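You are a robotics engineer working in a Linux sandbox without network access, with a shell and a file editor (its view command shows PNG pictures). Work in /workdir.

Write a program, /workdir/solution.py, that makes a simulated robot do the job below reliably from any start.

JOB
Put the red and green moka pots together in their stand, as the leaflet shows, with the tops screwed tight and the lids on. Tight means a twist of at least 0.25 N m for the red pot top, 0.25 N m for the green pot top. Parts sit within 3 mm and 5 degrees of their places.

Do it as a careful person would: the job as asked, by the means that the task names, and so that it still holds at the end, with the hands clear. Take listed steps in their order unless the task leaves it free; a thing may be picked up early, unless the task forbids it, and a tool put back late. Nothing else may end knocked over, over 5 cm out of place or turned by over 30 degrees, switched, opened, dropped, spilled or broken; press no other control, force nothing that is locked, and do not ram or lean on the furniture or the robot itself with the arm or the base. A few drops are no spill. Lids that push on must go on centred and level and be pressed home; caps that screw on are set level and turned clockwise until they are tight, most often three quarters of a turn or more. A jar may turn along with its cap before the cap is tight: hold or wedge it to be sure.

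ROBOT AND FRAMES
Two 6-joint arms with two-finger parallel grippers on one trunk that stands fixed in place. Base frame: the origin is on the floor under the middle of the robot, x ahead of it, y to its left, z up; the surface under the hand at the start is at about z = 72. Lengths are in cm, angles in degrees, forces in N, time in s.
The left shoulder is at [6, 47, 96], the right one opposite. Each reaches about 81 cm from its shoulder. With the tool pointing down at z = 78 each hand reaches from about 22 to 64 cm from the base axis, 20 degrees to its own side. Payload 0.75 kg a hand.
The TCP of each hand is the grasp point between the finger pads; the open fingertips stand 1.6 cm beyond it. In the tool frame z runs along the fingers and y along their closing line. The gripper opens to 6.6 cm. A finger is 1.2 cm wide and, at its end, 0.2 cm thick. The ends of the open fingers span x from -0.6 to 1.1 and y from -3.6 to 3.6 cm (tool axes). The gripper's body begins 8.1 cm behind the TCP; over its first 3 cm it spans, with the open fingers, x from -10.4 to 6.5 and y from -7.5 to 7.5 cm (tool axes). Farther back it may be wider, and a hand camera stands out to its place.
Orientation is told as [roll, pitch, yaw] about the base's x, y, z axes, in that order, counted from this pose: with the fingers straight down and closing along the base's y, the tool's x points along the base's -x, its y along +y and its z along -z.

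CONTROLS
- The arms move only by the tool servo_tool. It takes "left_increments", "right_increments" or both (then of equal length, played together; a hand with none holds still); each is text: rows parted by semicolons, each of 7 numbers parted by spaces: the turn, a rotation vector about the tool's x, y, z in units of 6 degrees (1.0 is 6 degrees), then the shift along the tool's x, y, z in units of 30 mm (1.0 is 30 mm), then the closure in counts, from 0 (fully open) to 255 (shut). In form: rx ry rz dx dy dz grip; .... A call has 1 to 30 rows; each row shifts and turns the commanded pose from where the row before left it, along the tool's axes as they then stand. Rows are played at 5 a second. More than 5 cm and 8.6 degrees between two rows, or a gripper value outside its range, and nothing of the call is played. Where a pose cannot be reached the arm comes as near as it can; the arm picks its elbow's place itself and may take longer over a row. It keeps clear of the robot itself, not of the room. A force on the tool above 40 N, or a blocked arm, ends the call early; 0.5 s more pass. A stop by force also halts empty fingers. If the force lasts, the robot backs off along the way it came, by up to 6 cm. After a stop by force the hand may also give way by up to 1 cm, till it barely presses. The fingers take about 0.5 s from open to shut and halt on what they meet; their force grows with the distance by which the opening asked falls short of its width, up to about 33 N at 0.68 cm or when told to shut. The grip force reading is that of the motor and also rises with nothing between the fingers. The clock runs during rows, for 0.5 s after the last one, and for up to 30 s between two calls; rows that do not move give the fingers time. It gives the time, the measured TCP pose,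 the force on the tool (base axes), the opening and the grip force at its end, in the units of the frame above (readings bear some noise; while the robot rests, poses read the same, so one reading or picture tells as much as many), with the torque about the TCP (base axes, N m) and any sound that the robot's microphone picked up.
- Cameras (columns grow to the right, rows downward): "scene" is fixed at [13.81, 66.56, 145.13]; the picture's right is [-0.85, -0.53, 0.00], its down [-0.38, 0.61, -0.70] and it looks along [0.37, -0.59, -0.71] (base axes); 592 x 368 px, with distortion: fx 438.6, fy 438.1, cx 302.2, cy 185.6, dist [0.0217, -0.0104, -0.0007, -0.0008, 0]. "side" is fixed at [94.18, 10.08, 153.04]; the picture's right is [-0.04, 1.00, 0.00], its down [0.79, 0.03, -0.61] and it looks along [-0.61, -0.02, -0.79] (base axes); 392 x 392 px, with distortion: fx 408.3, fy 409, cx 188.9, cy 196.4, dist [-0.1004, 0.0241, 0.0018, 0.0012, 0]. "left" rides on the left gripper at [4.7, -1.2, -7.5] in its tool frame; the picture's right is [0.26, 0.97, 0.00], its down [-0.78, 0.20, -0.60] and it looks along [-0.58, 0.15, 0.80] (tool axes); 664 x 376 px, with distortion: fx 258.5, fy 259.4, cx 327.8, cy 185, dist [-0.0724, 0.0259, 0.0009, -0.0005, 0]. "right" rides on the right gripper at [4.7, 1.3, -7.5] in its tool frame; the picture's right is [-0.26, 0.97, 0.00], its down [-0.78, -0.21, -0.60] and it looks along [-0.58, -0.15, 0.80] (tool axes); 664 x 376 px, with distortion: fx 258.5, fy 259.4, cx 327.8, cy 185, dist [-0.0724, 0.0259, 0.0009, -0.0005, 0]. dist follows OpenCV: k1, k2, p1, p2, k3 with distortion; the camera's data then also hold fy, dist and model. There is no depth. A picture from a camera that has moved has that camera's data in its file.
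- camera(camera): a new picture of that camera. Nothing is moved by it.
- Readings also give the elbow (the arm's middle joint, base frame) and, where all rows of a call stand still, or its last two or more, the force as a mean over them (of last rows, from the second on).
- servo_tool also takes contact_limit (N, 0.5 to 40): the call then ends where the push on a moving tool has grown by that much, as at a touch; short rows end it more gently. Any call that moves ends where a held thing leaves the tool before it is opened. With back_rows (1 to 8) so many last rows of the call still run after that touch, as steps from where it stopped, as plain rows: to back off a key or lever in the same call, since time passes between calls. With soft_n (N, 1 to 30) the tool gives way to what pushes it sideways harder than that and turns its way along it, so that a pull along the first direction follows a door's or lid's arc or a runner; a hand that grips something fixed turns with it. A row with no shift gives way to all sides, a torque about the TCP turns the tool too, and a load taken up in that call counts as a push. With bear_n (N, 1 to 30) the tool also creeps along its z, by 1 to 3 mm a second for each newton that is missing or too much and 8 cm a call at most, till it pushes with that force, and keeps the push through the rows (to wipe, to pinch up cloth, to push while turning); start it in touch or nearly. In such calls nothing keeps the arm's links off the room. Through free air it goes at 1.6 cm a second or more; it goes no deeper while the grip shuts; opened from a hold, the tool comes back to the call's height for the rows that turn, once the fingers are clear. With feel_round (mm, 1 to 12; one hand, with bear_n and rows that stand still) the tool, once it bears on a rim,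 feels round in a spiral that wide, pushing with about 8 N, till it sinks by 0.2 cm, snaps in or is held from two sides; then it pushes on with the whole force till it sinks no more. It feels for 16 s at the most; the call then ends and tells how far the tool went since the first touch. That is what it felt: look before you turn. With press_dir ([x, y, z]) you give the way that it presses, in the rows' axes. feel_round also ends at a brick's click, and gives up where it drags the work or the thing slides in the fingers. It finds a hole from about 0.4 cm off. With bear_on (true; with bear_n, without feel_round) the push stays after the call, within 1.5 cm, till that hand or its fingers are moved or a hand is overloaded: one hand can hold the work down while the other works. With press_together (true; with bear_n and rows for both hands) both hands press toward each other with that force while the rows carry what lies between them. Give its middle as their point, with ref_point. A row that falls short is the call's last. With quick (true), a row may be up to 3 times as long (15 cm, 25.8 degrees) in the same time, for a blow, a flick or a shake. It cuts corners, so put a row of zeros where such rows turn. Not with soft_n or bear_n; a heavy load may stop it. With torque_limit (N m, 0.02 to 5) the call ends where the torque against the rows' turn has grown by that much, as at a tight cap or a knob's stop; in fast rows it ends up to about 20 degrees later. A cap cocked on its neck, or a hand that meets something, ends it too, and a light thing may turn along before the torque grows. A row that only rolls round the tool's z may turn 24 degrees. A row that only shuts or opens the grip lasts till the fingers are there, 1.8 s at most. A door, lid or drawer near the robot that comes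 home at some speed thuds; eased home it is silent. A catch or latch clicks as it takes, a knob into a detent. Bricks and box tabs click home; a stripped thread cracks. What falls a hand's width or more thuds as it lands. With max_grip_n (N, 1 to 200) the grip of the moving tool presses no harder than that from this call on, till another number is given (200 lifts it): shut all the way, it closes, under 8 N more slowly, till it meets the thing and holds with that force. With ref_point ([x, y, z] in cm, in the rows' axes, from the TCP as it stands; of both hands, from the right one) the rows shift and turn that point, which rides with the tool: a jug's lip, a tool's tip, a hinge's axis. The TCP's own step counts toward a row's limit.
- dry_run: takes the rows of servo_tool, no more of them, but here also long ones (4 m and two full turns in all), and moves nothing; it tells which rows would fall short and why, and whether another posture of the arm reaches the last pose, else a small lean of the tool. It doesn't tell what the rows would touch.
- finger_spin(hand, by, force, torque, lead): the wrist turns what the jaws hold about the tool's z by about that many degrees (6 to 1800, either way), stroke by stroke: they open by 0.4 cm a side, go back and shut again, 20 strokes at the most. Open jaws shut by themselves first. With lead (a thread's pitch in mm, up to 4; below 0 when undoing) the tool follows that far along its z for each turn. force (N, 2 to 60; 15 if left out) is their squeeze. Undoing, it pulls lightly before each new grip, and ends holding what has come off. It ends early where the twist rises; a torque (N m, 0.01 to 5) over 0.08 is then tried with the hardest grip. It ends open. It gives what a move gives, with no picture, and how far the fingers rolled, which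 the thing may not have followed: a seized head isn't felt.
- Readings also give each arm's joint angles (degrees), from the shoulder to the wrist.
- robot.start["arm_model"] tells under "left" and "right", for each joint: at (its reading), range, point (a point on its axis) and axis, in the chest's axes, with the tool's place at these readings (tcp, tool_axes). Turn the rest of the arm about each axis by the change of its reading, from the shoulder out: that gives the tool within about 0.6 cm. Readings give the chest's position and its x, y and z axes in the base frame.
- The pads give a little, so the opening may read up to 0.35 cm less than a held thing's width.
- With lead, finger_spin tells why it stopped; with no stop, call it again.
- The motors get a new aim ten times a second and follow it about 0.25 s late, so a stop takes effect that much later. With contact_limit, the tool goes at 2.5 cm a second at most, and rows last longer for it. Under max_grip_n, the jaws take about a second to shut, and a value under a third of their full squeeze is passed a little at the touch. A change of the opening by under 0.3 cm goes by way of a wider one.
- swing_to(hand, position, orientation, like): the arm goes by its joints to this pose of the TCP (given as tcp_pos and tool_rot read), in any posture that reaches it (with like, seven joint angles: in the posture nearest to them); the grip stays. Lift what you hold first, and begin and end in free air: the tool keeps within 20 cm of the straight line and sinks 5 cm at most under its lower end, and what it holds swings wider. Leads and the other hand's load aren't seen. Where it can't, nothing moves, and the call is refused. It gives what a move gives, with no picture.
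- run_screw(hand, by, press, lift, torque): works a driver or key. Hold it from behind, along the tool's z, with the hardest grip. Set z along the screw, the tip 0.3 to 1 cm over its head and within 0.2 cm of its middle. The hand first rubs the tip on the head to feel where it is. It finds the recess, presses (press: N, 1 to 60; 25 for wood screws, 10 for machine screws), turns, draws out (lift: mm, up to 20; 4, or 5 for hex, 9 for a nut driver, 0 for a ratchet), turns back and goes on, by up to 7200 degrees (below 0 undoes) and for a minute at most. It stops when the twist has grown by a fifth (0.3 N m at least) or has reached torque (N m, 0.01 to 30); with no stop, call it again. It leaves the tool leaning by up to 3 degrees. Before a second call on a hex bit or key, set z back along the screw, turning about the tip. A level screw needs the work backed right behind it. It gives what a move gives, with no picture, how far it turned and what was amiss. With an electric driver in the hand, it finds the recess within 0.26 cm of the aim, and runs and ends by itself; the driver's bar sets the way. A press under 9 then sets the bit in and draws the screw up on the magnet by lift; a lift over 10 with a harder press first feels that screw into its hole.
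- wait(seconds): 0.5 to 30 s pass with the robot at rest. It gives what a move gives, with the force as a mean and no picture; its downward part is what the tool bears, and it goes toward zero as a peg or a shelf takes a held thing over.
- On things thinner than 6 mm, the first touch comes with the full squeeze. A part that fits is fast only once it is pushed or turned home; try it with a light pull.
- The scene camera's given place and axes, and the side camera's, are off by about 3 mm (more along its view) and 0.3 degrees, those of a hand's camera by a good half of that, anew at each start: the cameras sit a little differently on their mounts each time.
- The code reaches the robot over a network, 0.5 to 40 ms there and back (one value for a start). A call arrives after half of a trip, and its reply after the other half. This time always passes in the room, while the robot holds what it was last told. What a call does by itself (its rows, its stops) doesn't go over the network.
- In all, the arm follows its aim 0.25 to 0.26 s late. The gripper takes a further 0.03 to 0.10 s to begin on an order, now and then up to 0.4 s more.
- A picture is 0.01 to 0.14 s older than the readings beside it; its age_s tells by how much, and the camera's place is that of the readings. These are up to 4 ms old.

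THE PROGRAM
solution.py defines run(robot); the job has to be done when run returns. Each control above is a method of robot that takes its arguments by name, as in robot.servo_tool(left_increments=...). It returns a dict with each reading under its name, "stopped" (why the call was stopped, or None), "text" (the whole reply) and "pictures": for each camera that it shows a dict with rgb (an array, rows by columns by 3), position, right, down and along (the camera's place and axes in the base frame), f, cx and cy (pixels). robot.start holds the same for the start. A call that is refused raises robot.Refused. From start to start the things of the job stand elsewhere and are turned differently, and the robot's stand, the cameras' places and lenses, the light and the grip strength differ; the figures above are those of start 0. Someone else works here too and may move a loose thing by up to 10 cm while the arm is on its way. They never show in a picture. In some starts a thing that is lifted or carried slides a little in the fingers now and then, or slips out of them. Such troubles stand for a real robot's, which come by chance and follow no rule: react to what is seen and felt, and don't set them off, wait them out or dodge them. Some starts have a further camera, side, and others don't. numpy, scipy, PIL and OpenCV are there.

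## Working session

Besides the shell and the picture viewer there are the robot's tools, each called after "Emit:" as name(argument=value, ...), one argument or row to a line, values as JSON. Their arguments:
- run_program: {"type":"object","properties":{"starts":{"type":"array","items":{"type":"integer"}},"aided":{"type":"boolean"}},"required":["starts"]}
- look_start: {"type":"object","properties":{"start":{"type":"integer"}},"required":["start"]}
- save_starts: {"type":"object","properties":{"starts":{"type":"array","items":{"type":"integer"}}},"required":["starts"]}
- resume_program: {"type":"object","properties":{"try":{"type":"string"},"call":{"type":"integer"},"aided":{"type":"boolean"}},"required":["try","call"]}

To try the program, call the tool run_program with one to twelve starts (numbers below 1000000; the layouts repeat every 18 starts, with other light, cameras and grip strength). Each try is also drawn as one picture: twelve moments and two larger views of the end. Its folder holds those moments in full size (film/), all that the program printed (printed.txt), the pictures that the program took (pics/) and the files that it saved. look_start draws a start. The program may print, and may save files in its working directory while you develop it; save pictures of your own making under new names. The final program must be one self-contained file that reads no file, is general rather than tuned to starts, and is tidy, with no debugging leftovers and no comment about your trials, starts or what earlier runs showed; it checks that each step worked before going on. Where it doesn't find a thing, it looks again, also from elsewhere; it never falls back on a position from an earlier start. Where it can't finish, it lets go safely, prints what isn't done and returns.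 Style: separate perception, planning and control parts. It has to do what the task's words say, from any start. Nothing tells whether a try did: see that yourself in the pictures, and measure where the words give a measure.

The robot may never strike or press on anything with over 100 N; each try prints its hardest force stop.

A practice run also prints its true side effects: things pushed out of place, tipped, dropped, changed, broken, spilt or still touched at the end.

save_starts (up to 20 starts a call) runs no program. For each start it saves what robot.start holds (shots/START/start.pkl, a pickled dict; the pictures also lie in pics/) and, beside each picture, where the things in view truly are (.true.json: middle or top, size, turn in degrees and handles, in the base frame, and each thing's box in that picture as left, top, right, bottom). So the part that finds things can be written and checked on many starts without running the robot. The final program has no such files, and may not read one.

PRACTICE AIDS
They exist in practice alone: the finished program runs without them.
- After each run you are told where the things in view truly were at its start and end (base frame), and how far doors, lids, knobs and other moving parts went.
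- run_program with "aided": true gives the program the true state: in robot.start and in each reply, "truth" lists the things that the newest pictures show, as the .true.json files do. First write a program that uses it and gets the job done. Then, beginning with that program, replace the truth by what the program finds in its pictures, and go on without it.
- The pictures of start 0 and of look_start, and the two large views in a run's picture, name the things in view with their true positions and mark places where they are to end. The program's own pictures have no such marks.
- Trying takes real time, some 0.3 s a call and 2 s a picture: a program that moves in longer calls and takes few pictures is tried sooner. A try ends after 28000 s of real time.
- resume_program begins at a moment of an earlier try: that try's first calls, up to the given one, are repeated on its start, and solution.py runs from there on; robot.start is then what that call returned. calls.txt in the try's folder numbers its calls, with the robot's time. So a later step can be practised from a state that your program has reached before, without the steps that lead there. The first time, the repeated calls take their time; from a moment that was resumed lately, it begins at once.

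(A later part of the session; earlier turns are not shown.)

```bash
cd /workdir && cat src/y_job.py
```

```text
# ======================================================================================
# Control: the job
# ======================================================================================

MOST_STEPS, MOST_SETBACKS, MOST_STROKES = 100, 9, 9  # in the whole job, in one step and on one top
MOST_GAP = {"boiler": 0.65, "funnel": 0.95, "gasket": 0.3, "plate": 0.28, "top": 0.55, "lid": 0.38}  # to let go at
DROP_HEIGHT = 0.8  # a funnel is let go this far over its seat, where the fingers still clear the boiler
RUNNING_STROKES = 3  # more than the whole thread takes
RUNNING_PRESS, TIGHTENING_PRESS = 11.0, 20.0  # N on a top; they keep the boiler from turning along
MOST_PUSH = 30.0  # N as read; the push grows as the pot rolls along the pocket's wall
WEDGE_ROLL = rad(45)  # only within this roll do the fingers hold against a push across the arm
WEDGES = {0: 10.0, 4: 3.0, 8: 3.0}  # at these steps of the tightening, N more against the pocket's wall
SEATED_TWIST, MOST_TWIST = 0.12, 0.62  # N m
TIGHT_TWISTS = (0.42, 0.385, 0.35)  # N m with the wrist's friction, asked for in turn; a weak grip can't give the first


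class Setback(Exception):
    """A step didn't work. `lost` is the thing that has to be looked for, if there is one."""

    def __init__(self, text, lost=None):
        super().__init__(text)
        self.lost = lost


class Impasse(Exception):
    """The job can't be finished."""


class Job:
    def __init__(self, robot):
        self.readings = dict(robot.start)
        self.arms = {side: Arm(robot, self.readings, side) for side in ("left", "right")}
        self.arm = self.arms["right"]  # the one that is out over the board
        self.bench = self.planner = self.hold = self.stand_home = None
        self.drags, self.tight, self.screwed, self.to_inspect = [], set(), set(), list(SIZES)

    # ---------------------------------------------------------------------------- moving

    def hand_and_load(self):
        """Points round the hand and what it holds, in the tool frame, and the things that it holds."""
        points = hand_points(self.arm.opening)
        if self.hold is None:
            return points, []
        return np.vstack([points, self.hold.grasp.to_world(hull_points(self.hold.part.shape))]), [self.hold.part]

    def check_move(self, stopped):
        hold, arm = self.hold, self.arm
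        if hold and abs(arm.opening - hold.opening) > 0.45:
            hold.part.pose = arm.pose @ hold.grasp
            arm.rest(4)
            hold.opening = arm.opening
            if arm.opening < 0.55:
                self.hold = None
                arm.aim_opening(1.5)
            raise Setback(f"the {hold.part} slipped in the fingers", hold.part)
        if stopped:
            raise Setback(f"the {arm.side} arm was stopped: {stopped}")

    def travel(self, goal):
        arm = self.arm
        if self.planner is None:
            poses = arm.chain.line(arm.pose, goal, 4.0)
        else:
            poses = self.planner.route(arm.side, arm.pose, goal, *self.hand_and_load())
        self.check_move(arm.follow(poses, rest=1))
        miss = norm(arm.pose.point - poses[-1].point)
        if miss > 1.8:  # after a row that fell short, the robot goes on from another pose
            arm.forget_command()
        if miss > 3.0 and self.planner is not None:
            raise Setback(f"the {arm.side} hand didn't get where it was sent")

    def park(self):
        self.travel(parking_pose(self.arm.chain))

    def use(self, side):
        if side != self.arm.side:
            self.park()
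            self.arm = self.arms[side]
        return self.arm

    def look_from(self, pose):
        if self.planner is not None:
            pose = self.arm.chain.drawn_in(self.planner.raised(pose, *self.hand_and_load()), 1.0)
        self.travel(pose)
        return self.arm.look()

    def look_past_load(self, pose=None):
        view = self.arm.look() if pose is None else self.look_from(pose)
        if self.hold:
            view.hide((view.tool @ self.hold.grasp).to_world(hull_points(self.hold.part.shape)))
        return view

    # --------------------------------------------------------------------------- finding

    def look_over_board(self, middle):
        sides = [self.arm.side] + [side for side in self.arms if side != self.arm.side and not self.hold]
        return [self.look_past_load(pose) for side in sides for pose in survey_poses(self.use(side).chain, middle)]

    def first_survey(self):
        """Calibrates the arms and finds the board, the stand and the parts."""
        glimpse = glimpse_board([self.arms[name].view(picture) if name in self.arms else View(picture)
                                 for name, picture in self.readings["pictures"].items()])
        middle = np.array([45.0, 0.0, BOARD_HEIGHT]) if glimpse is None else glimpse.point
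        calibrations = {side: arm.calibration for side, arm in self.arms.items()}
        self.use("left")
        views = []
        for shift in SURVEY_SHIFTS:
            views += self.look_over_board(middle + shift)
            information = calibrate(views, calibrations)
            board = find_board(views)
            stand = board and find_stand(views, board.pose)
            if stand is None:
                continue
            board.pose.point[2], middle = stand.pose.point[2], board.pose.point
            parts = find_parts(views, board.pose, list(SHAPES.values()))
            if len(parts) == len(SHAPES):
                refine(views, calibrations, information, [stand, *parts.values()])
                board.pose.point[2] = stand.pose.point[2]
                self.bench, self.stand_home = Bench(board, stand, parts), stand.pose.point
                self.planner = Planner({side: arm.chain for side, arm in self.arms.items()}, self.bench)
                return
        raise Impasse("not all the things were found")

    def locate(self, thing, views, near=None):
        """Updates the place of a thing from the views. Tells whether it showed in them."""
        bench, board = self.bench, self.bench.board.pose
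        if thing is bench.stand:
            uppermost = [bench.base(size) for size in SIZES]
            found = find_loaded_stand(views, board, thing.pose, uppermost) if bench.placed else find_stand(views, board)
            if found:
                bench.move_stand(found.pose)
            return found is not None
        alike = [part for part in bench.loose() if part.shape.kind == thing.shape.kind
                 and (part is thing or near is None or norm((part.pose.point - near)[:2]) < 12.0)]
        others = [part for part in bench.parts.values() if part not in alike]
        found = find_parts(views, board, [part.shape for part in alike], others, RESTING_HEIGHTS, near)
        seated = replace(thing, pose=upright(bench.seat(thing.shape), thing.pose.yaw))
        if thing.shape not in found and norm((thing.pose.point - seated.pose.point)[:2]) < 3.0:
            if shows(views, board, seated):
                found[thing.shape] = seated
        if thing.shape in found:
            for shape, part in found.items():
                bench.parts[shape].pose = part.pose
        return thing.shape in found

    def locate_fallen(self, thing, views):
        """The same for a part that may have fallen over."""
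        if thing.shape is None or not thing.shape.profile:
            return False
        others = self.bench.obstacles([thing, self.bench.stand])
        pose = find_fallen(views, self.bench.board.pose, thing.shape, others.cylinders)
        thing.pose = pose or thing.pose
        return pose is not None

    def search(self, thing, nearby):
        """Looks for a thing that isn't where it was: `nearby` first, then all over the board."""
        close = []
        if nearby:
            point = at_height(thing.pose.point, self.bench.floor)
            close = [self.look_past_load(pose) for pose in search_poses(self.arm.chain, point, self.look_past_load())]
            if self.locate(thing, close, point):
                return
        for shift in SURVEY_SHIFTS[:2]:
            views = self.look_over_board(self.bench.board.pose.point + shift)
            if self.locate(thing, views) or self.locate_fallen(thing, close + views):
                return
        raise Impasse(f"the {thing} can't be found")

    def measure_stand(self, view):
        """Updates the stand's place. Tells whether it showed there, or None if it is hardly in view."""
        stand = self.bench.stand
        for shape in self.bench.placed:
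            view.hide(self.bench.parts[shape].pose.to_world(hull_points(shape)))
        if view.sees(stand.pose.to_world(stand.outline.points)).mean() < 0.12:
            return None
        pose = measure(view, stand)
        if pose is not None:
            self.bench.move_stand(pose)
        return pose is not None

    def check_stand(self, view):
        if self.measure_stand(view) is False:
            raise Setback("the stand isn't where it was", self.bench.stand)

    def measure_base(self, view, size):
        """Updates the place of the thing that the next part of a pot goes onto. Tells whether it showed."""
        base = self.bench.base(size)
        if base is self.bench.stand:
            return bool(self.measure_stand(view))
        pose = measure(view, as_seated(view, base))
        if pose is not None:
            self.bench.align_stack(size, replace(base, pose=pose).middle)
        return pose is not None

    def measure_hold(self, view):
        """Updates how the part sits in the hand, and leaves it out of the view. Tells whether it showed."""
        part = self.hold.part
        part.pose = view.tool @ self.hold.grasp
        pose = measure(view, part, span=0.6, rise=0.3, tilt=0.03, askew=True)
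        if pose is not None:
            part.pose, self.hold.grasp = pose, view.tool.inverse @ pose
        view.hide(part.pose.to_world(hull_points(part.shape)))
        return pose is not None

    # ------------------------------------------------------------------ picking and placing

    def close_on(self, goal, depth, width, squeeze, thing):
        """Lowers the open fingers `depth` deep beside a thing, to `goal`, and grips it."""
        arm = self.arm
        room = np.clip((arm.opening - width) / 4, 0.1, 0.2)
        self.check_move(arm.move(goal.shifted(UP * (depth + 0.9)), 0.7, fine=True))
        arm.settle(goal, FINGERTIP, within=0.7 * room)
        if arm.sink(goal, FINGERTIP, within=room, step=0.4) > 0.35:
            arm.rise(depth)
            raise Setback(f"the fingers met something on their way to the {thing}", thing if thing.fallen else None)
        arm.set_opening(0.0, squeeze)
        if abs(arm.opening - width) > 0.45:
            self.open_and_rise(depth)
            raise Setback(f"the fingers missed the {thing}", thing)

    def open_and_rise(self, depth):
        self.hold = None
        self.arm.relax()
        self.arm.set_opening(open_width(self.arm.opening + 0.1))
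        self.arm.rise(depth + 0.3, FINGERTIP)

    def pick(self, part):
        move = self.planner.move(part)
        if not np.isfinite(move.cost):
            raise Impasse(f"no hand can bring the {part} to its place")
        self.use(move.side).aim_opening(open_width(part.shape.held_width))
        if move.rights:
            self.pick_fallen(part, move)
        else:
            self.pick_upright(part, move)

    def pick_upright(self, part, move):
        """Takes a part, unless it turns out to sit in its place."""
        shape, arm = part.shape, self.arm
        self.travel(move.hand_pose(upright(part.pose.point + UP * look_height(shape))))
        pose = measure(arm.look(), part, tilt=0.02, askew=shape.kind == "lid")
        if pose is None:
            raise Setback(f"the {part} isn't where it was", part)
        part.pose = pose
        if self.bench.settle(part):
            return
        foot = pose.to_world([0, 0, shape.held_height]) - UP * shape.held_height
        self.close_on(move.hand_pose(upright(foot)), shape.overlap, shape.held_width, shape.squeeze, part)
        self.hold = Hold(part, move, arm.pose.inverse @ pose, arm.opening, arm.look())
        self.measure_hold(self.hold.view)
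        self.check_move(arm.rise(HOLDER_HEIGHT + 0.2 if shape.kind == "funnel" else 0.7, self.hold.grasp.point))

    def pick_fallen(self, part, move):
        shape, arm, goal = part.shape, self.arm, move.hand_pose(part.pose)
        self.travel(goal.shifted(UP * (shape.radius + 3.0)))
        self.close_on(goal, shape.radius + 1.0, shape.held_width - 0.2, shape.squeeze + 5, part)
        self.hold = Hold(part, move, arm.pose.inverse @ part.pose, arm.opening, arm.look())
        self.hold.view.hide(part.pose.to_world(hull_points(shape)))
        self.check_move(arm.rise(1.5))

    def put(self):
        yaw = self.planner.seating_yaw(self.hold)
        if yaw is None:
            self.put_aside()
        else:
            self.put_in_place(yaw)

    def lower(self, foot, yaw, entry, depth):
        """Lowers the held part toward `foot` and `depth` beyond. Returns how high over it it ends."""
        hold, shape = self.hold, self.hold.part.shape
        goal = hold.hand_pose(foot, yaw)
        fitting = hold.grasp.to_world([0, 0, shape.height if shape.kind == "funnel" else 0.0])
        self.travel(goal.shifted(UP * (entry + 1.1)))
        self.arm.settle(goal, fitting)
        gap = self.arm.sink(goal.shifted(-UP * depth), fitting) - depth
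        self.check_move(None)
        hold.part.pose = self.arm.pose @ hold.grasp
        return gap

    def let_go(self):
        """Lets go of the held part and measures where it then lies."""
        part, arm = self.hold.part, self.arm
        self.open_and_rise(part.shape.overlap)
        self.check_move(arm.move(arm.pose.shifted(UP * 2.5), 1.0, fine=True, rest=1))
        pose = measure(arm.look(), part, rise=0.3, tilt=0.05, askew=part.shape.kind == "lid")
        if pose is None:
            raise Setback(f"the {part} didn't stay where it was put", part)
        part.pose = pose

    def put_aside(self):
        """Sets the held part down on a free spot of the board."""
        hold = self.hold
        place = self.planner.resting_place(hold)
        if place is None:
            raise Impasse(f"there is no room to set the {hold.part} down")
        if hold.move.rights:
            self.set_down_fallen(*place)
        else:
            self.set_down_upright(*place)

    def set_down_fallen(self, spot, yaw):
        """Lets go, draws the fingers back along their length, clear of any handle, and looks how the part rests."""
        part, arm = self.hold.part, self.arm
        self.lower(spot, yaw, 0.5, 1.0)
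        self.hold = None
        arm.relax()
        arm.set_opening(OPEN_WIDTH)
        arm.move(arm.pose.shifted(-6.0 * arm.pose.axes[:, 2]), 0.5, fine=True)
        self.search(part, nearby=True)
        if part.fallen:
            raise Setback(f"the {part} doesn't stand yet")

    def set_down_upright(self, spot, yaw):
        hold = self.hold
        slide = hold.part.shape.overlap + 0.5  # the most that the part can have slid down
        held = self.measure_hold(self.look_from(hold.hand_pose(spot + UP * (slide + 2.0), yaw)))
        self.lower(spot, yaw, 0.3 if held else slide, 0.6)
        hold.part.pose = upright(at_height(hold.part.pose.point, spot[2]), hold.part.pose.yaw)
        self.let_go()

    def line_up(self, yaw):
        """Measures the held part and the thing that it goes onto, in one picture."""
        hold, bench = self.hold, self.bench
        shape, base = hold.part.shape, bench.base(hold.part.shape.size)
        points, load = self.hand_and_load()
        above = self.planner.raised(hold.hand_pose(bench.seat(shape), yaw), points, load)
        for pose in self.planner.peek_poses(self.arm.side, above, points, hold.view, base, load):
            self.travel(pose)
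            view = self.arm.look()
            held = self.measure_hold(view)
            if held and self.measure_base(view, shape.size):
                return
        if held:
            raise Setback(f"the {base} isn't where it was", bench.stand)
        raise Setback(f"the {hold.part} isn't in the hand as it was", hold.part)

    def put_in_place(self, yaw):
        hold, arm, bench = self.hold, self.arm, self.bench
        part, shape = hold.part, hold.part.shape
        self.line_up(yaw)
        drop = DROP_HEIGHT * (shape.kind == "funnel")
        aside = 0.08 * level(hold.misses * rad(137)) * (hold.misses > 1)
        gap = self.lower(bench.seat(shape) + aside + UP * drop, yaw, shape.entry - drop, 0.0 if drop else 0.6)
        if gap > MOST_GAP[shape.kind]:
            hold.misses += 1
            arm.rise(shape.entry, hold.grasp.point)
            raise Setback(f"the {part} didn't go in")
        if drop or gap < -0.45:  # no touch has told that the pot is under it
            self.check_stand(self.look_past_load())
        part.pose = Pose(at_height(part.pose.point, bench.seat(shape)[2]), part.pose.axes)
        if shape.kind in ("gasket", "plate", "lid"):
            arm.press(8.0)
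        self.let_go()
        if not bench.settle(part):
            raise Setback(f"the {part} doesn't sit right")

    def drag_stand(self, shift):
        """Slides the stand by a pinch on the wall of an empty pocket."""
        stand, grip = self.bench.stand, self.planner.stand_grip(shift)
        if grip is None:
            self.drags.append(np.zeros(3))
            return
        side, goal, width = grip
        local = stand.pose.inverse @ goal
        arm = self.use(side)
        arm.aim_opening(open_width(width))
        self.check_stand(self.look_from(goal.shifted(UP * 7.0)))
        self.close_on(stand.pose @ local, 0.7, width, 20, stand)
        start = arm.pose
        for share in (0.5, 1.0):
            if arm.move(start.shifted(shift * share), 0.5, fine=True):
                break
        self.drags.append(at_height(arm.pose.point - start.point, 0.0))
        self.bench.move_stand(stand.pose.shifted(self.drags[-1]))
        self.open_and_rise(0.7)
        self.check_stand(self.look_from(arm.pose.shifted(UP * 6.0)))

    # -------------------------------------------------------------------------- screwing

    def look_at_top(self, top):
        """Measures where a top sits on its boiler, and where its handle points."""
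        shape, arm = top.shape, self.use(self.planner.screwing_side(top.pose.point)[0])
        arm.aim_opening(OPEN_WIDTH)
        view = self.look_from(self.planner.screwing_grip(arm.side, top).shifted(UP * shape.height))
        pose = measure(view, top, rise=0.3, tilt=0.02)
        if pose is None:
            raise Setback(f"the {top} isn't where it was", top)
        middle = replace(top, pose=pose).middle
        top.pose = upright(at_height(middle, pose.point[2]), handle_yaw([view], shape, middle - UP * shape.height))
        self.bench.align_stack(shape.size, middle)

    def run_down(self):
        """Turns the gripped top as far as the wrist allows. Tells whether it began to resist."""
        self.arm.press(RUNNING_PRESS)
        return bool(self.arm.roll(self.arm.roll_room, torque_limit=SEATED_TWIST))

    def tighten(self, twist):
        """Turns the gripped top on, with its boiler wedged in the pocket. Tells whether it bore that twist."""
        arm, twists = self.arm, []
        if arm.roll(arm.roll_angle - WEDGE_ROLL):
            return False
        arm.press(TIGHTENING_PRESS)
        start, across = arm.pose.point, level(arm.chain.heading(arm.pose.point) + np.pi / 2)
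        across *= math.copysign(1.0, across @ (self.stand_home - self.bench.stand.pose.point))
        for step in range(round((arm.roll_angle + WEDGE_ROLL) / rad(7))):
            if step in WEDGES and arm.bear(WEDGES[step] * across, below=7.0):
                break
            if arm.push > MOST_PUSH and arm.bear((arm.push - MOST_PUSH + 3.0) * UP):
                break
            if not arm.still_presses() or arm.roll(rad(7), rest=3) or not arm.still_presses():
                break
            if norm((arm.pose.point - start)[:2]) > 0.8:
                break
            twists.append(arm.twist)
            if (step >= 6 and np.mean(twists[-3:]) > twist) or (step >= 1 and min(twists[-2:]) > MOST_TWIST):
                return True
        return False

    def screw(self, top):
        """Screws a top tight, stroke by stroke, and then turns the pot so that its handle points the right way."""
        shape, depth = top.shape, top.shape.height - COLLAR_HEIGHT
        twists = itertools.chain(TIGHT_TWISTS, itertools.repeat(TIGHT_TWISTS[-1]))
        for stroke in range(MOST_STROKES):
            self.look_at_top(top)
            if shape in self.tight and self.planner.handle_turn(top) < rad(5):
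                break
            arm = self.arm
            self.close_on(self.planner.screwing_grip(arm.side, top), depth - 0.4, shape.held_width - 0.25, 200, top)
            grasp = arm.pose.inverse @ top.pose
            if shape not in self.tight and (stroke >= RUNNING_STROKES or self.run_down()):
                if arm.roll_angle > WEDGE_ROLL / 2 and self.tighten(next(twists)):
                    self.tight.add(shape)
            if shape in self.tight:
                arm.relax()
                for _ in range(2):  # the wrist trails its command
                    arm.roll(min(self.planner.handle_turn(replace(top, pose=arm.pose @ grasp)), arm.roll_room))
            top.pose = upright(top.pose.point, (arm.pose @ grasp).yaw)
            self.bench.align_stack(shape.size, (arm.pose @ grasp).point)
            self.open_and_rise(depth)
        self.screwed.add(shape)

    # ----------------------------------------------------------------------- the whole job

    def step(self):
        """Does the next thing that has to be done. Returns False when nothing is left."""
        bench = self.bench
        tops = [bench.parts[shape] for shape in bench.placed - self.screwed if shape.kind == "top"]
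        may_drag = not bench.placed and len(self.drags) < 2
        if self.hold:
            self.put()
        elif tops:
            self.screw(tops[0])
        elif may_drag and (shift := self.planner.stand_shift(self.stand_home, sum(self.drags))).any():
            self.drag_stand(shift)
        elif bench.loose():
            self.pick(bench.loose()[0])
        elif self.to_inspect:
            bench.doubt(self.to_inspect.pop())
        else:
            return False
        return True

    def recover(self, setback, count):
        """Gets ready to try again after the `count`th setback in a step."""
        if self.hold and setback.lost is self.hold.part:
            self.put_aside()
        elif setback.lost:
            self.search(self.bench.stand if setback.lost.shape in self.bench.placed else setback.lost, count != 3)
        if self.hold and count % 2 == 0:
            self.bench.doubt(self.hold.part.shape.size)

    def work(self):
        self.first_survey()
        counts, pending = collections.Counter(), None
        for _ in range(MOST_STEPS):
            try:
                if pending:
                    self.recover(*pending)
                    pending = None
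                if not self.step():
                    return
            except Setback as setback:
                print(f"Setback: {setback}")
                progress = len(self.bench.placed) + len(self.screwed)
                counts[progress] += 1
                pending = setback, counts[progress]
                if counts[progress] > MOST_SETBACKS:
                    raise Impasse(str(setback)) from setback
        raise Impasse("the job makes no progress")

    def free_hand(self):
        if self.hold:
            self.put_aside()

    def left_undone(self):
        """What isn't done yet, in words."""
        placed = self.bench.placed if self.bench else set()
        return ([f"the {shape} isn't in its place" for shape in SHAPES.values() if shape not in placed]
                + [f"the {shape} isn't tight" for shape in placed - self.tight if shape.kind == "top"])


def run(robot):
    job = Job(robot)
    for task in (job.work, job.free_hand, job.park):
        try:
            task()
        except (Impasse, Setback, robot.Refused, ValueError, cv2.error) as error:
            print(f"Stopped: {error}")
    undone = job.left_undone()
    print("Not done: " + "; ".join(undone) if undone else "Both pots are put together.")
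```

```bash
cd /workdir && cat src/x_arm.py; cat exp/j1.py; cat exp/rel.py; cat exp/tw.py
```

```text
# ======================================================================================
# Control: one arm
# ======================================================================================

ROW_SHIFT, ROW_TURN = 3.0, rad(6.0)
SHOULDER = 1
SINKING_LEAD = rad(0.45)       # what the shoulder's command must be ahead for it to sink
RISING_LEAD = rad(-0.036)      # the same for rising, for each cm of reach
MOST_TRIM = rad(4.0)           # of any joint's command from its reading
COMPLIANCE = rad(1 / np.array([300, 250, 450, 100, 200, np.inf]))  # of each joint, for each N cm
FREE_PUSH, TOUCH_PUSH = 4.0, 7.2  # N that a sinking hand reads in free air, and when it has met something


class Arm:
    """Moves one hand in the calibrated frame and takes its pictures."""

    def __init__(self, robot, readings, side):
        self.robot, self.readings, self.side = robot, readings, side
        chest = Pose(np.array(readings["chest position"]), nearest_rotation(np.array(readings["chest axes"]).T))
        self.chain = Chain(readings["arm_model"][side], chest)
        self.calibration = Calibration(self.chain)
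        self.closure = 0
        self.forget_command()

    def read(self, name):
        return self.readings[f"{self.side}_{name}"]

    @property
    def read_pose(self):
        axes = Rotation.from_euler("xyz", self.read("tool_rot"), degrees=True).as_matrix() @ TOOL_DOWN
        return Pose(np.array(self.read("tcp_pos")), axes)

    @property
    def joints(self):
        """The joints' readings, refined by the finer reading of the tool's pose."""
        joints = rad(np.array(self.read("joint angles"))[MOVING_JOINTS])
        pose, jacobian, _ = self.chain.state(joints)
        weight = np.r_[[rad(0.03) / 0.01] * 3, [1.0] * 3]
        rows = np.vstack([jacobian * weight[:, None], np.eye(6)])
        wanted = np.r_[pose.error_to(self.read_pose) * weight, np.zeros(6)]
        return joints + np.linalg.lstsq(rows, wanted, rcond=None)[0]

    @property
    def pose(self):
        return self.calibration.tool(self.joints)

    @property
    def opening(self):
        return self.read("grip_width")

    @property
    def push(self):
        """The upward force on the tool, with the joints' friction in it."""
        return self.read("contact_force")[2]

    @property
    def steady_push(self):
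        """The push on a hand at rest, less the friction that then shows along the stretched arm."""
        return np.dot(self.read("contact_force"), UP - 0.28 * level(self.chain.heading(self.pose.point)))

    @property
    def twist(self):
        """The torque against a clockwise roll, with the joints' friction in it."""
        return self.read("moment")[2]

    def look(self):
        return self.view(self.robot.camera(camera=self.side)["pictures"][self.side])

    def view(self, picture):
        view = HandView(picture, self.side, self.joints, self.read_pose, self.opening)
        self.calibration.place(view)
        return view

    def play(self, commands, **options):
        """Plays a list of joint commands, a row or more each. Returns why it stopped, if it did."""
        rows, last = [], self.chain.pose(self.command)
        for joints in commands:
            pose = self.chain.pose(joints)
            shift, spin = pose.point - last.point, turn_of(last.axes.T @ pose.axes)
            count = max(1, math.ceil(norm(shift) / 4.5), math.ceil(deg(norm(spin)) / 8.0))
            for i in range(count):
                local = shift @ last.axes @ turn(spin * i / count)
                numbers = np.r_[spin / ROW_TURN, local / ROW_SHIFT] / count
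                rows.append(" ".join(f"{n:.5f}" for n in numbers))
            last = pose
        stopped = self.send(rows, **options)
        if not stopped:
            self.command = commands[-1]
        return stopped

    def send(self, rows, **options):
        for first in range(0, len(rows), 30):
            increments = "; ".join(f"{row} {self.closure}" for row in rows[first:first + 30])
            reply = self.robot.servo_tool(**{f"{self.side}_increments": increments}, **options)
            self.readings.update(reply)
            if reply["stopped"]:
                self.forget_command()
                return reply["stopped"]
        return None

    def forget_command(self):
        self.command, self.command_known = self.joints, False

    def shoulder_lead(self, joints, sinking):
        wrist = self.chain.wrist(self.chain.pose(joints))
        return SINKING_LEAD if sinking else RISING_LEAD * norm((wrist - self.chain.shoulder)[:2])

    def follow(self, poses, fine=False, rest=0, **options):
        """Goes through the poses, with the shoulder's friction made up for.

        With `fine`, the trim that the other joints have been given stays.
        """
        offsets, last = self.calibration.offsets, self.joints
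        trim, commands = np.clip(self.command - last, -MOST_TRIM, MOST_TRIM), []
        for pose in poses:
            joints = self.chain.solve(pose, last + offsets) - offsets
            change = joints[SHOULDER] - last[SHOULDER]
            if abs(change) > rad(0.1):
                lead = self.shoulder_lead(joints, change > 0)
                if abs(lead - trim[SHOULDER]) > rad(0.6) or not fine:
                    trim[SHOULDER] = lead
                    if not commands:
                        commands.append(last + trim)
            if not fine:
                trim[np.arange(6) != SHOULDER] *= 0.5
            commands.append(joints + trim)
            last = joints
        before = self.joints
        stopped = self.play(commands + commands[-1:] * rest, **options)
        travel = (self.joints - before)[SHOULDER]
        if not (stopped or self.command_known) and abs(travel) > rad(1.0):
            self.command, self.command_known = self.joints, True
            self.command[SHOULDER] += trim[SHOULDER]
        return stopped

    def move(self, pose, step=3.0, **options):
        """Goes straight to `pose`, `step` cm a row, rolling the way that the wrist's range allows."""
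        return self.follow(self.chain.line(self.pose, pose, step), **options)

    def error(self, goal, tip):
        """How far the point `tip` of the tool frame, and the tool's axes, are from `goal`."""
        pose = self.pose
        return np.r_[goal.to_world(tip) - pose.to_world(tip), pose.error_to(goal)[3:]]

    def nudge(self, error, tip, sink=0.0, gain=0.6):
        """One small step against the error, sideways and in angle, and `sink` cm down."""
        pose, jacobian, _ = self.chain.state(self.joints + self.calibration.offsets)
        jacobian[:3] += np.cross(jacobian[3:].T, pose.axes @ tip).T
        step = np.linalg.solve(jacobian, [0, 0, -sink, 0, 0, 0])
        weight = 1 / np.r_[0.04, 0.04, 0.4, rad([0.6, 0.6, 0.6])]
        rows = np.vstack([jacobian * weight[:, None], np.diag(1 / rad([1.0, 0.01, 1.0, 1.0, 1.0, 1.0]))])
        wanted = np.r_[error * [1, 1, 0, 1, 1, 1] * weight, np.zeros(6)]
        return self.play([self.command + step + gain * np.linalg.lstsq(rows, wanted, rcond=None)[0]])

    def settle(self, goal, tip=(0, 0, 0), within=0.06, angle=rad(0.8), tries=10):
        """Brings the point `tip` of the tool frame over or under where `goal` has it."""
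        for attempt in range(tries + 1):
            error = self.error(goal, tip)
            if norm(error[:2]) < within and norm(error[3:]) < angle:
                return True
            if attempt == tries or self.nudge(error, tip):
                return False

    def sink(self, goal, tip=(0, 0, 0), within=0.1, step=0.25):
        """Sinks to `goal` in small steps, keeping in line, unless it meets something first.

        Returns the height that is left.
        """
        waited = 0
        for count in range(80):
            error = self.error(goal, tip)
            if -error[2] < 0.08 or (count and self.push > TOUCH_PUSH):
                break
            waited = waited + 1 if norm(error[:2]) > within and waited < 3 else 0
            if self.nudge(error, tip, 0.0 if waited else min(step, max(-error[2] * 0.7, 0.1))):
                break
        return -self.error(goal, tip)[2]

    def rise(self, height, tip=(0, 0, 0), step=0.5):
        """Rises in small steps, keeping in line."""
        goal, command = self.pose.shifted(UP * height), self.command.copy()
        command[SHOULDER] = self.joints[SHOULDER] + 0.8 * self.shoulder_lead(self.joints, False)
        stopped = self.play([command])
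        for _ in range(30):
            error = self.error(goal, tip)
            if stopped or error[2] < 0.1:
                break
            stopped = self.nudge(error, tip, -step)
        return stopped

    def bear(self, force, below=0.0):
        """Adds about this force to what the hand bears on a point so far below its TCP."""
        jacobian = self.chain.state(self.joints)[1]
        return self.play([self.command + COMPLIANCE * (np.r_[force, np.cross(force, UP * below)] @ jacobian)])

    def press(self, force):
        """Presses straight down with about this force, until the hand is relaxed or stopped."""
        for _ in range(8):
            missing = min(force + FREE_PUSH - self.steady_push, 9.0)
            if missing < 1.5 or self.bear(-0.75 * missing * UP):
                return

    def still_presses(self):
        """Whether a press has lasted. An overload between two calls ends it and resets the command."""
        if self.steady_push < TOUCH_PUSH:
            self.forget_command()
        return self.steady_push >= TOUCH_PUSH

    def relax(self):
        """Stops pressing on whatever the hand touches."""
        if self.steady_push > 18.0:
            self.play([self.command + (self.joints - self.command) / 4])
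            self.still_presses()
        return self.play([self.joints])

    @property
    def roll_angle(self):
        """How far the hand is rolled counter-clockwise from the middle of its range."""
        return self.chain.roll(self.pose)

    @property
    def roll_room(self):
        """How far the hand can still roll clockwise."""
        return self.roll_angle + ROLL_RANGE

    def roll(self, angle, rest=0, **options):
        """Rolls the hand clockwise, if the angle is above zero."""
        if angle <= 0:
            return None
        clockwise = np.r_[np.zeros(5), np.sign(self.chain.axes[-1] @ self.chain.tool.axes[:, 2])]
        steps = np.linspace(0, angle, math.ceil(angle / rad(7.9)) + 1)[1:]
        commands = [self.command + clockwise * step for step in steps]
        return self.play(commands + commands[-1:] * rest, **options)

    def rest(self, rows):
        return self.play([self.command] * rows)

    def aim_opening(self, width):
        """Sets the opening that the fingers take with the next move."""
        self.closure = int(np.clip(round(255 * (1 - width / OPEN_WIDTH)), 0, 255))

    def set_opening(self, width, force=200):
        self.aim_opening(width)
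        return self.play([self.command], max_grip_n=force)


# dev wrapper: records pictures, fits, truth and job states
import time,traceback,copy,os,sys
NAMES={('boiler','large'):'large boiler',('boiler','small'):'small boiler',('funnel','large'):'large filled funnel',('funnel','small'):'small filled funnel',('gasket','large'):'large gasket',('gasket','small'):'small gasket',('plate','large'):'large filter plate',('plate','small'):'small filter plate',('top','large'):'red pot top',('top','small'):'green pot top',('lid','large'):'red pot lid',('lid','small'):'green pot lid'}
G={'fits':[]};LOG=open('log.txt','w')
def log(*a): print(*a,file=LOG,flush=True)
def tfoot(thing):
    T=G['R'].truth;n=NAMES[thing.shape.kind,thing.shape.size] if thing.shape else 'pot stand'
    if n not in T: return None,None
    t=T[n];c=at_height(t['centre'],t['foot_top_z'][0])
    return (c+1.6*level(rad(t['yaw'])) if thing.shape and thing.shape.kind=='top' else c),t
_fit=fit_outline
def fit_outline(*a,**k):
    G.setdefault('all',[]).append(_fit(*a,**k));return G['all'][-1]
_measure=measure
def measure(view,thing,*a,**k):
    prior=thing.pose;G['all']=[];r=_measure(view,thing,*a,**k);f=next((x for x in G['all'] if x.pose is r),None) or max(G['all'],key=lambda x:x.support);c,t=tfoot(thing);who=sys._getframe(1).f_code.co_name;who2=sys._getframe(2).f_code.co_name
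    i=len(G['R'].log)-1
    G['fits'].append(dict(kw=k,pic=i,who=who,who2=who2,key=thing.shape and (thing.shape.kind,thing.shape.size),prior=(prior.point,prior.axes),fit=(f.pose.point,f.pose.axes),support=f.support,seen=f.seen,free=np.packbits(view.free>.5),cal=G['job'].arms[view.side].calibration.values.copy()))
    log('  [%d #%d] %s/%s %s'%(i,G['R'].n,who2,who,thing),f.pose.point,'d',f.pose.point-prior.point,'tilt',deg(f.pose.axes[:2,2]).round(1),'sup %.2f seen %.2f'%(f.support,f.seen),'' if r else 'NONE','' if c is None else '| true %s off %s t%s y%s'%(c.round(1),f.pose.point-c,t['tilt'],t['yaw']))
    return r
def state(job):
    b=job.bench;P=lambda p:(p.point,p.axes);h=job.hold
    return dict(arms={s:(a.calibration.values,a.command,a.command_known,a.closure) for s,a in job.arms.items()},side=job.arm.side,board=P(b.board.pose),stand=P(b.stand.pose),parts={(s.kind,s.size):P(p.pose) for s,p in b.parts.items()},placed=[(s.kind,s.size) for s in b.placed],tight=[(s.kind,s.size) for s in job.tight],aimed=[(s.kind,s.size) for s in job.screwed],home=job.stand_home,drags=job.drags,hold=h and ((h.part.shape.kind,h.part.shape.size),{k:(P(v) if isinstance(v,Pose) else v) for k,v in vars(h.move).items()},P(h.grasp)),model=job.readings['arm_model'])
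def restore(job,S):
    for s,a in job.arms.items(): a.calibration.values,a.command,a.command_known,a.closure=S['arms'][s]
    job.arm=job.arms[S['side']]
    job.bench=b=Bench(Thing(BOARD_OUTLINE,Pose(*S['board'])),Thing(STAND_OUTLINE,Pose(*S['stand'])),{SHAPES[k]:Thing(Outline.rings(SHAPES[k].rings),Pose(*p),SHAPES[k]) for k,p in S['parts'].items()})
    b.placed={SHAPES[k] for k in S['placed']};job.tight={SHAPES[k] for k in S['tight']};job.screwed={SHAPES[k] for k in S.get('aimed',[])};job.stand_home=S['home'];job.drags=S['drags']
    job.planner=Planner({s:a.chain for s,a in job.arms.items()},b)
    if S['hold']:
        k,m,g=S['hold'];job.hold=Hold(b.parts[SHAPES[k]],Move(**{a:(Pose(*v) if isinstance(v,tuple) else v) for a,v in m.items()}),Pose(*g),job.arm.opening,job.arm.look());job.measure_hold(job.hold.view)
def wrapm(cls,name,before=None,after=None):
    f=getattr(cls,name)
    def g(s,*a,**k):
        n=G['R'].n
        if before: before(s,*a,**k)
        r=f(s,*a,**k)
        if after: after(s,n,r,*a,**k)
        return r
    g.__code__=g.__code__.replace(co_name=name);setattr(cls,name,g)
def brief(A):
    L=A.readings;d=A.side;P=A.pose
    return 'p %s F %s M %s w %s %s'%(P.point,L[d+'_contact_force'],L[d+'_moment'],L[d+'_grip_width'],L[d+'_finger_force'])
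def b_step(job):
    n=G['R'].n+G['n0'];G['states'][n]=copy.deepcopy(state(job));log('== step at call',n,'t %.0f real %.0f'%(job.readings['time_s'],time.time()-G['t0']))
    if G.get('stop') and G['stop'](job): raise Impasse('dev stop')
wrapm(Job,'step',b_step)
wrapm(Job,'recover',lambda j,s,c:log('!! SETBACK',c,s,'| lost',s.lost))
wrapm(Planner,'move',after=lambda p,n,m,part:log('pick',part,'%s lean %.0f yaw %.0f cost %.1f spot %s'%(m.side,deg(math.atan2(m.grip.axes[0,2],-m.grip.axes[2,2])),deg(m.yaw),m.cost,m.spot),'RIGHTS hand tilt %.0f stance %.0f'%(deg(m.hand_pose(part.pose).tilt),deg(m.stance.tilt)) if m.rights else ''))
def a_fallen(j,n,r,thing,views):
    c,t=tfoot(thing)
    log('  locate_fallen',thing,r,len(views),'pics to',len(G['R'].log)-1,thing.shape and thing.pose.to_world([0,0,thing.shape.height/2]),'tilt %.0f'%deg(math.acos(np.clip(thing.pose.axes[2,2],-1,1))),t and (t['centre'],t['tilt']))
wrapm(Job,'locate_fallen',after=a_fallen)
def a_loc(j,n,r,thing,views,near=None):
    c,t=tfoot(thing);log('  locate',thing,r,len(views),'pics to',len(G['R'].log)-1,thing.pose.point,t and (t['centre'],t['tilt']))
wrapm(Job,'locate',after=a_loc)
wrapm(Job,'drag_stand',lambda j,s:log('drag',s))
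wrapm(Arm,'settle',after=lambda A,n,r,goal,tip=(0,0,0),**k:log('  settle',r,G['R'].n-n,A.error(goal,tip)[:3],deg(A.error(goal,tip)[3:])))
wrapm(Arm,'sink',after=lambda A,n,r,goal,tip=(0,0,0),**k:log('  sink left %.2f'%r,G['R'].n-n,A.error(goal,tip)[:2],brief(A)))
def b_rise(A,*a,**k): G['p']=A.pose.point
wrapm(Arm,'rise',b_rise,lambda A,n,r,*a,**k:log('  rise',G['R'].n-n,A.pose.point-G['p'],r or ''))
wrapm(Arm,'set_opening',after=lambda A,n,r,*a,**k:log('  grip',a,brief(A),r or ''))
def b_roll(A,*a,**k): G['room']=A.roll_room
wrapm(Arm,'roll',b_roll,lambda A,n,r,ang,*a,**k:log('  roll %.0f did %.0f'%(deg(ang),deg(G['room']-A.roll_room)),k,'#',G['R'].n,brief(A),'tilt %.1f'%deg(A.pose.tilt),(r or '')[:90]))
wrapm(Arm,'press',after=lambda A,n,r,f:log('  press',f,G['R'].n-n,brief(A),'tilt %.1f'%deg(A.pose.tilt)))
wrapm(Job,'measure_hold',after=lambda j,n,r,v:log('    grasp',j.hold.grasp.point,deg(j.hold.grasp.axes[:2,2]).round(1)))
_run=run
def dev_run(robot,resume=None,stop=None):
    R=G['R']=Rec(robot);G.update(states={},t0=time.time(),n0=0,stop=stop)
    init=Job.__init__
    if resume:
        S=pickle.load(open('/workdir/runs/%s/states.pkl'%resume[0],'rb'))[resume[1]];G['n0']=resume[1];R.start=dict(R.start,arm_model=S['model'])
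        Job.first_survey=lambda job:restore(job,S)
    def init2(job,r): init(job,r);G['job']=job
    Job.__init__=init2
    try: _run(R)
    except Exception: traceback.print_exc(file=sys.stdout)
    finally:
        print('calls',R.n,'pics',len(R.log),'t',R.last['time_s'],'real %.0f'%(time.time()-G['t0']))
        pickle.dump(G['states'],open('states.pkl','wb'));R.save(fits=G['fits'])
import pickle,sys,glob
for d in sorted(sum((glob.glob(f'/workdir/runs/{r}*') for r in sys.argv[1:]),[])):
    try: D=pickle.load(open(d+'/log.pkl','rb'))
    except Exception as e: continue
    for top,boiler,z in (('red pot top','large boiler',79),('green pot top','small boiler',78.3)):
        out=[];first=None;tot=0;last=None
        for e in D['log']:
            T=e['truth']
            if top in T and boiler in T and z<T[top]['foot_top_z'][0]<z+1.3 and abs(T[top]['centre'][0]-T[boiler]['centre'][0])<2 and abs(T[top]['centre'][1]-T[boiler]['centre'][1])<2:
                r=(T[boiler]['yaw']-T[top]['yaw'])%360
                if last is not None: tot+=(r-last+15)%360-15
                if last is None or abs(r-last)>0: out.append('%d(%.1f,#%d)'%(tot,T[top]['foot_top_z'][0],e['n']))
                last=r
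        if out: print(d[-11:],top[:5],' '.join(out))
# twist sequences of the tightening strokes, with the thread angle before/after
import re,sys,glob,pickle
for d in sorted(sum((glob.glob(f'/workdir/runs/{r}*') for r in sys.argv[1:]),[])):
    try: L=open(d+'/log.txt').read().split('\n')
    except: continue
    seq=[];what=''
    for l in L:
        m=re.search(r'look_at_top (\w+) top',l)
        if m: what=m.group(1)
        if l.startswith('  press 20') or l.startswith('  press 2'): seq=[];p0=[float(x) for x in re.search(r'p \[([^\]]*)\]',l).group(1).split()];on=True
        m=re.match(r"  roll \d+ did (-?\d+) \{'rest.*# (\d+) p \[([^\]]*)\] F \[([^\]]*)\] M \[([^\]]*)\]",l)
        if m:
            p=[float(x) for x in m.group(3).split()];seq.append((float(m.group(5).split(',')[2]),float(m.group(4).split(',')[2]),((p[0]-p0[0])**2+(p[1]-p0[1])**2)**.5,int(m.group(2))))
        elif seq and l.startswith(('  grip','  roll')):
            print(d[-7:],what,'#%d'%seq[-1][3],' '.join('%.2f'%s[0] for s in seq),'| Fz %.0f moved %.2f'%(sum(s[1] for s in seq)/len(seq),seq[-1][2]));seq=[]
```

```bash
cd /workdir && python3 exp/tw.py 038; for k in 152 159; do echo == $k; cat runs/038_start$k/printed.txt | tail -12; done
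```

```text
tart141 large #653 0.37 0.39 0.37 0.49 0.61 0.48 0.76 | Fz 24 moved 0.31
tart141 small #937 0.28 0.21 0.25 0.39 0.41 0.55 0.58 | Fz 22 moved 0.30
tart151 large #650 0.30 0.32 0.41 0.54 0.58 0.50 0.45 | Fz 26 moved 0.29
tart151 small #882 0.14 0.30 0.37 0.35 0.33 0.36 0.41 -0.01 | Fz 21 moved 0.30
tart151 small #933 0.38 0.33 0.44 0.39 0.39 0.34 0.42 0.24 0.31 0.37 0.42 0.34 0.51 | Fz 27 moved 0.59
tart152 large #706 0.06 0.24 0.36 0.52 0.51 0.42 0.58 | Fz 27 moved 0.46
tart152 small #995 0.04 0.21 0.24 0.25 0.27 0.40 0.31 0.30 0.18 0.22 0.28 0.28 | Fz 27 moved 0.28
tart152 small #1048 0.36 0.50 0.42 0.42 0.07 0.08 0.09 0.08 0.10 0.06 0.04 0.08 0.09 | Fz 25 moved 0.49
tart152 small #1106 -0.08 -0.05 -0.01 -0.05 -0.08 0.00 0.02 0.02 0.28 0.22 0.23 0.19 0.17 | Fz 24 moved 0.64
tart152 small #1148 0.46 0.32 0.55 0.41 0.43 0.47 0.45 | Fz 23 moved 0.35
tart153 large #888 0.28 0.36 0.42 0.40 0.41 0.41 0.50 | Fz 24 moved 0.33
tart153 small #1079 0.21 0.28 0.17 0.22 0.40 0.45 0.49 | Fz 23 moved 0.42
tart154 large #615 0.32 0.35 0.31 0.37 0.48 0.44 0.40 | Fz 24 moved 0.30
tart154 small #917 0.02 0.16 0.24 0.28 0.25 0.31 0.24 0.24 0.34 0.34 0.24 0.20 0.38 | Fz 22 moved 0.40
tart154 small #962 0.40 0.37 0.31 0.44 0.42 0.37 0.38 | Fz 26 moved 0.28
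tart155 large #742 0.19 0.41 0.47 0.43 0.36 0.46 0.49 | Fz 24 moved 0.42
tart155 small #1028 0.12 0.10 0.23 0.31 0.33 0.35 0.41 0.45 0.31 0.41 0.38 0.30 0.24 | Fz 26 moved 0.33
tart155 small #1074 0.52 0.47 0.46 0.44 0.55 0.45 0.38 | Fz 24 moved 0.28
tart156 large #703 0.36 0.39 0.44 0.42 0.51 0.56 0.57 | Fz 21 moved 0.38
tart156 small #927 0.28 0.36 0.36 0.29 0.41 0.47 0.38 0.01 | Fz 21 moved 0.34
tart156 small #974 0.35 0.39 0.32 0.33 0.61 0.50 0.42 | Fz 20 moved 0.41
tart157 large #622 0.27 0.40 0.38 0.45 0.47 0.54 0.69 | Fz 22 moved 0.36
tart157 small #850 0.17 0.20 0.29 0.39 0.29 0.00 | Fz 24 moved 0.51
tart157 small #904 0.19 0.27 0.31 0.28 0.27 0.28 0.31 0.28 0.26 0.39 0.24 0.24 0.32 | Fz 24 moved 0.20
tart157 small #952 0.22 0.41 0.35 0.31 0.38 0.39 0.37 | Fz 22 moved 0.41
tart158 large #736 0.26 0.44 0.44 0.41 0.44 0.50 0.39 | Fz 26 moved 0.41
tart158 small #1042 0.11 0.10 0.20 0.25 0.29 0.26 0.36 0.52 0.56 | Fz 27 moved 0.44
tart159 large #726 0.19 0.31 0.40 0.61 0.54 0.59 0.43 | Fz 26 moved 0.28
tart159 small #939 0.19 0.32 0.29 0.17 0.15 0.21 0.15 0.15 0.20 0.21 0.16 0.19 0.21 | Fz 24 moved 0.56
tart159 small #995 0.03 0.22 0.41 0.48 0.37 0.29 0.44 0.27 0.31 0.33 0.41 0.36 | Fz 23 moved 0.24
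tart159 small #1040 0.19 0.70 0.55 0.42 0.62 0.59 0.45 | Fz 27 moved 0.38
tart160 large #676 0.12 0.29 0.33 0.48 0.49 0.50 0.34 | Fz 28 moved 0.39
tart160 small #896 0.29 0.33 0.31 0.41 0.50 0.51 0.44 | Fz 25 moved 0.32
tart161 large #652 0.32 0.30 0.22 0.45 0.58 0.54 0.51 | Fz 24 moved 0.33
tart161 small #912 0.26 0.30 0.49 0.41 0.41 0.34 0.48 0.42 0.43 | Fz 26 moved 0.33
== 152
Setback: the large gasket didn't go in
Setback: the small top didn't go in
Both pots are put together.
calls 1298 pics 98 t 1285.2 real 917
== 159
Setback: the small gasket didn't go in
Setback: the small gasket doesn't sit right
Setback: the small top isn't where it was
Both pots are put together.
calls 1150 pics 95 t 1148.5 real 841
```

```bash
cd /workdir && for k in 159; do echo == $k; awk '/look_at_top green top|screw\/look_at_top green/{p=1} p' runs/038_start$k/log.txt | cut -c1-230 | head -90; done
```

```text
== 159
```

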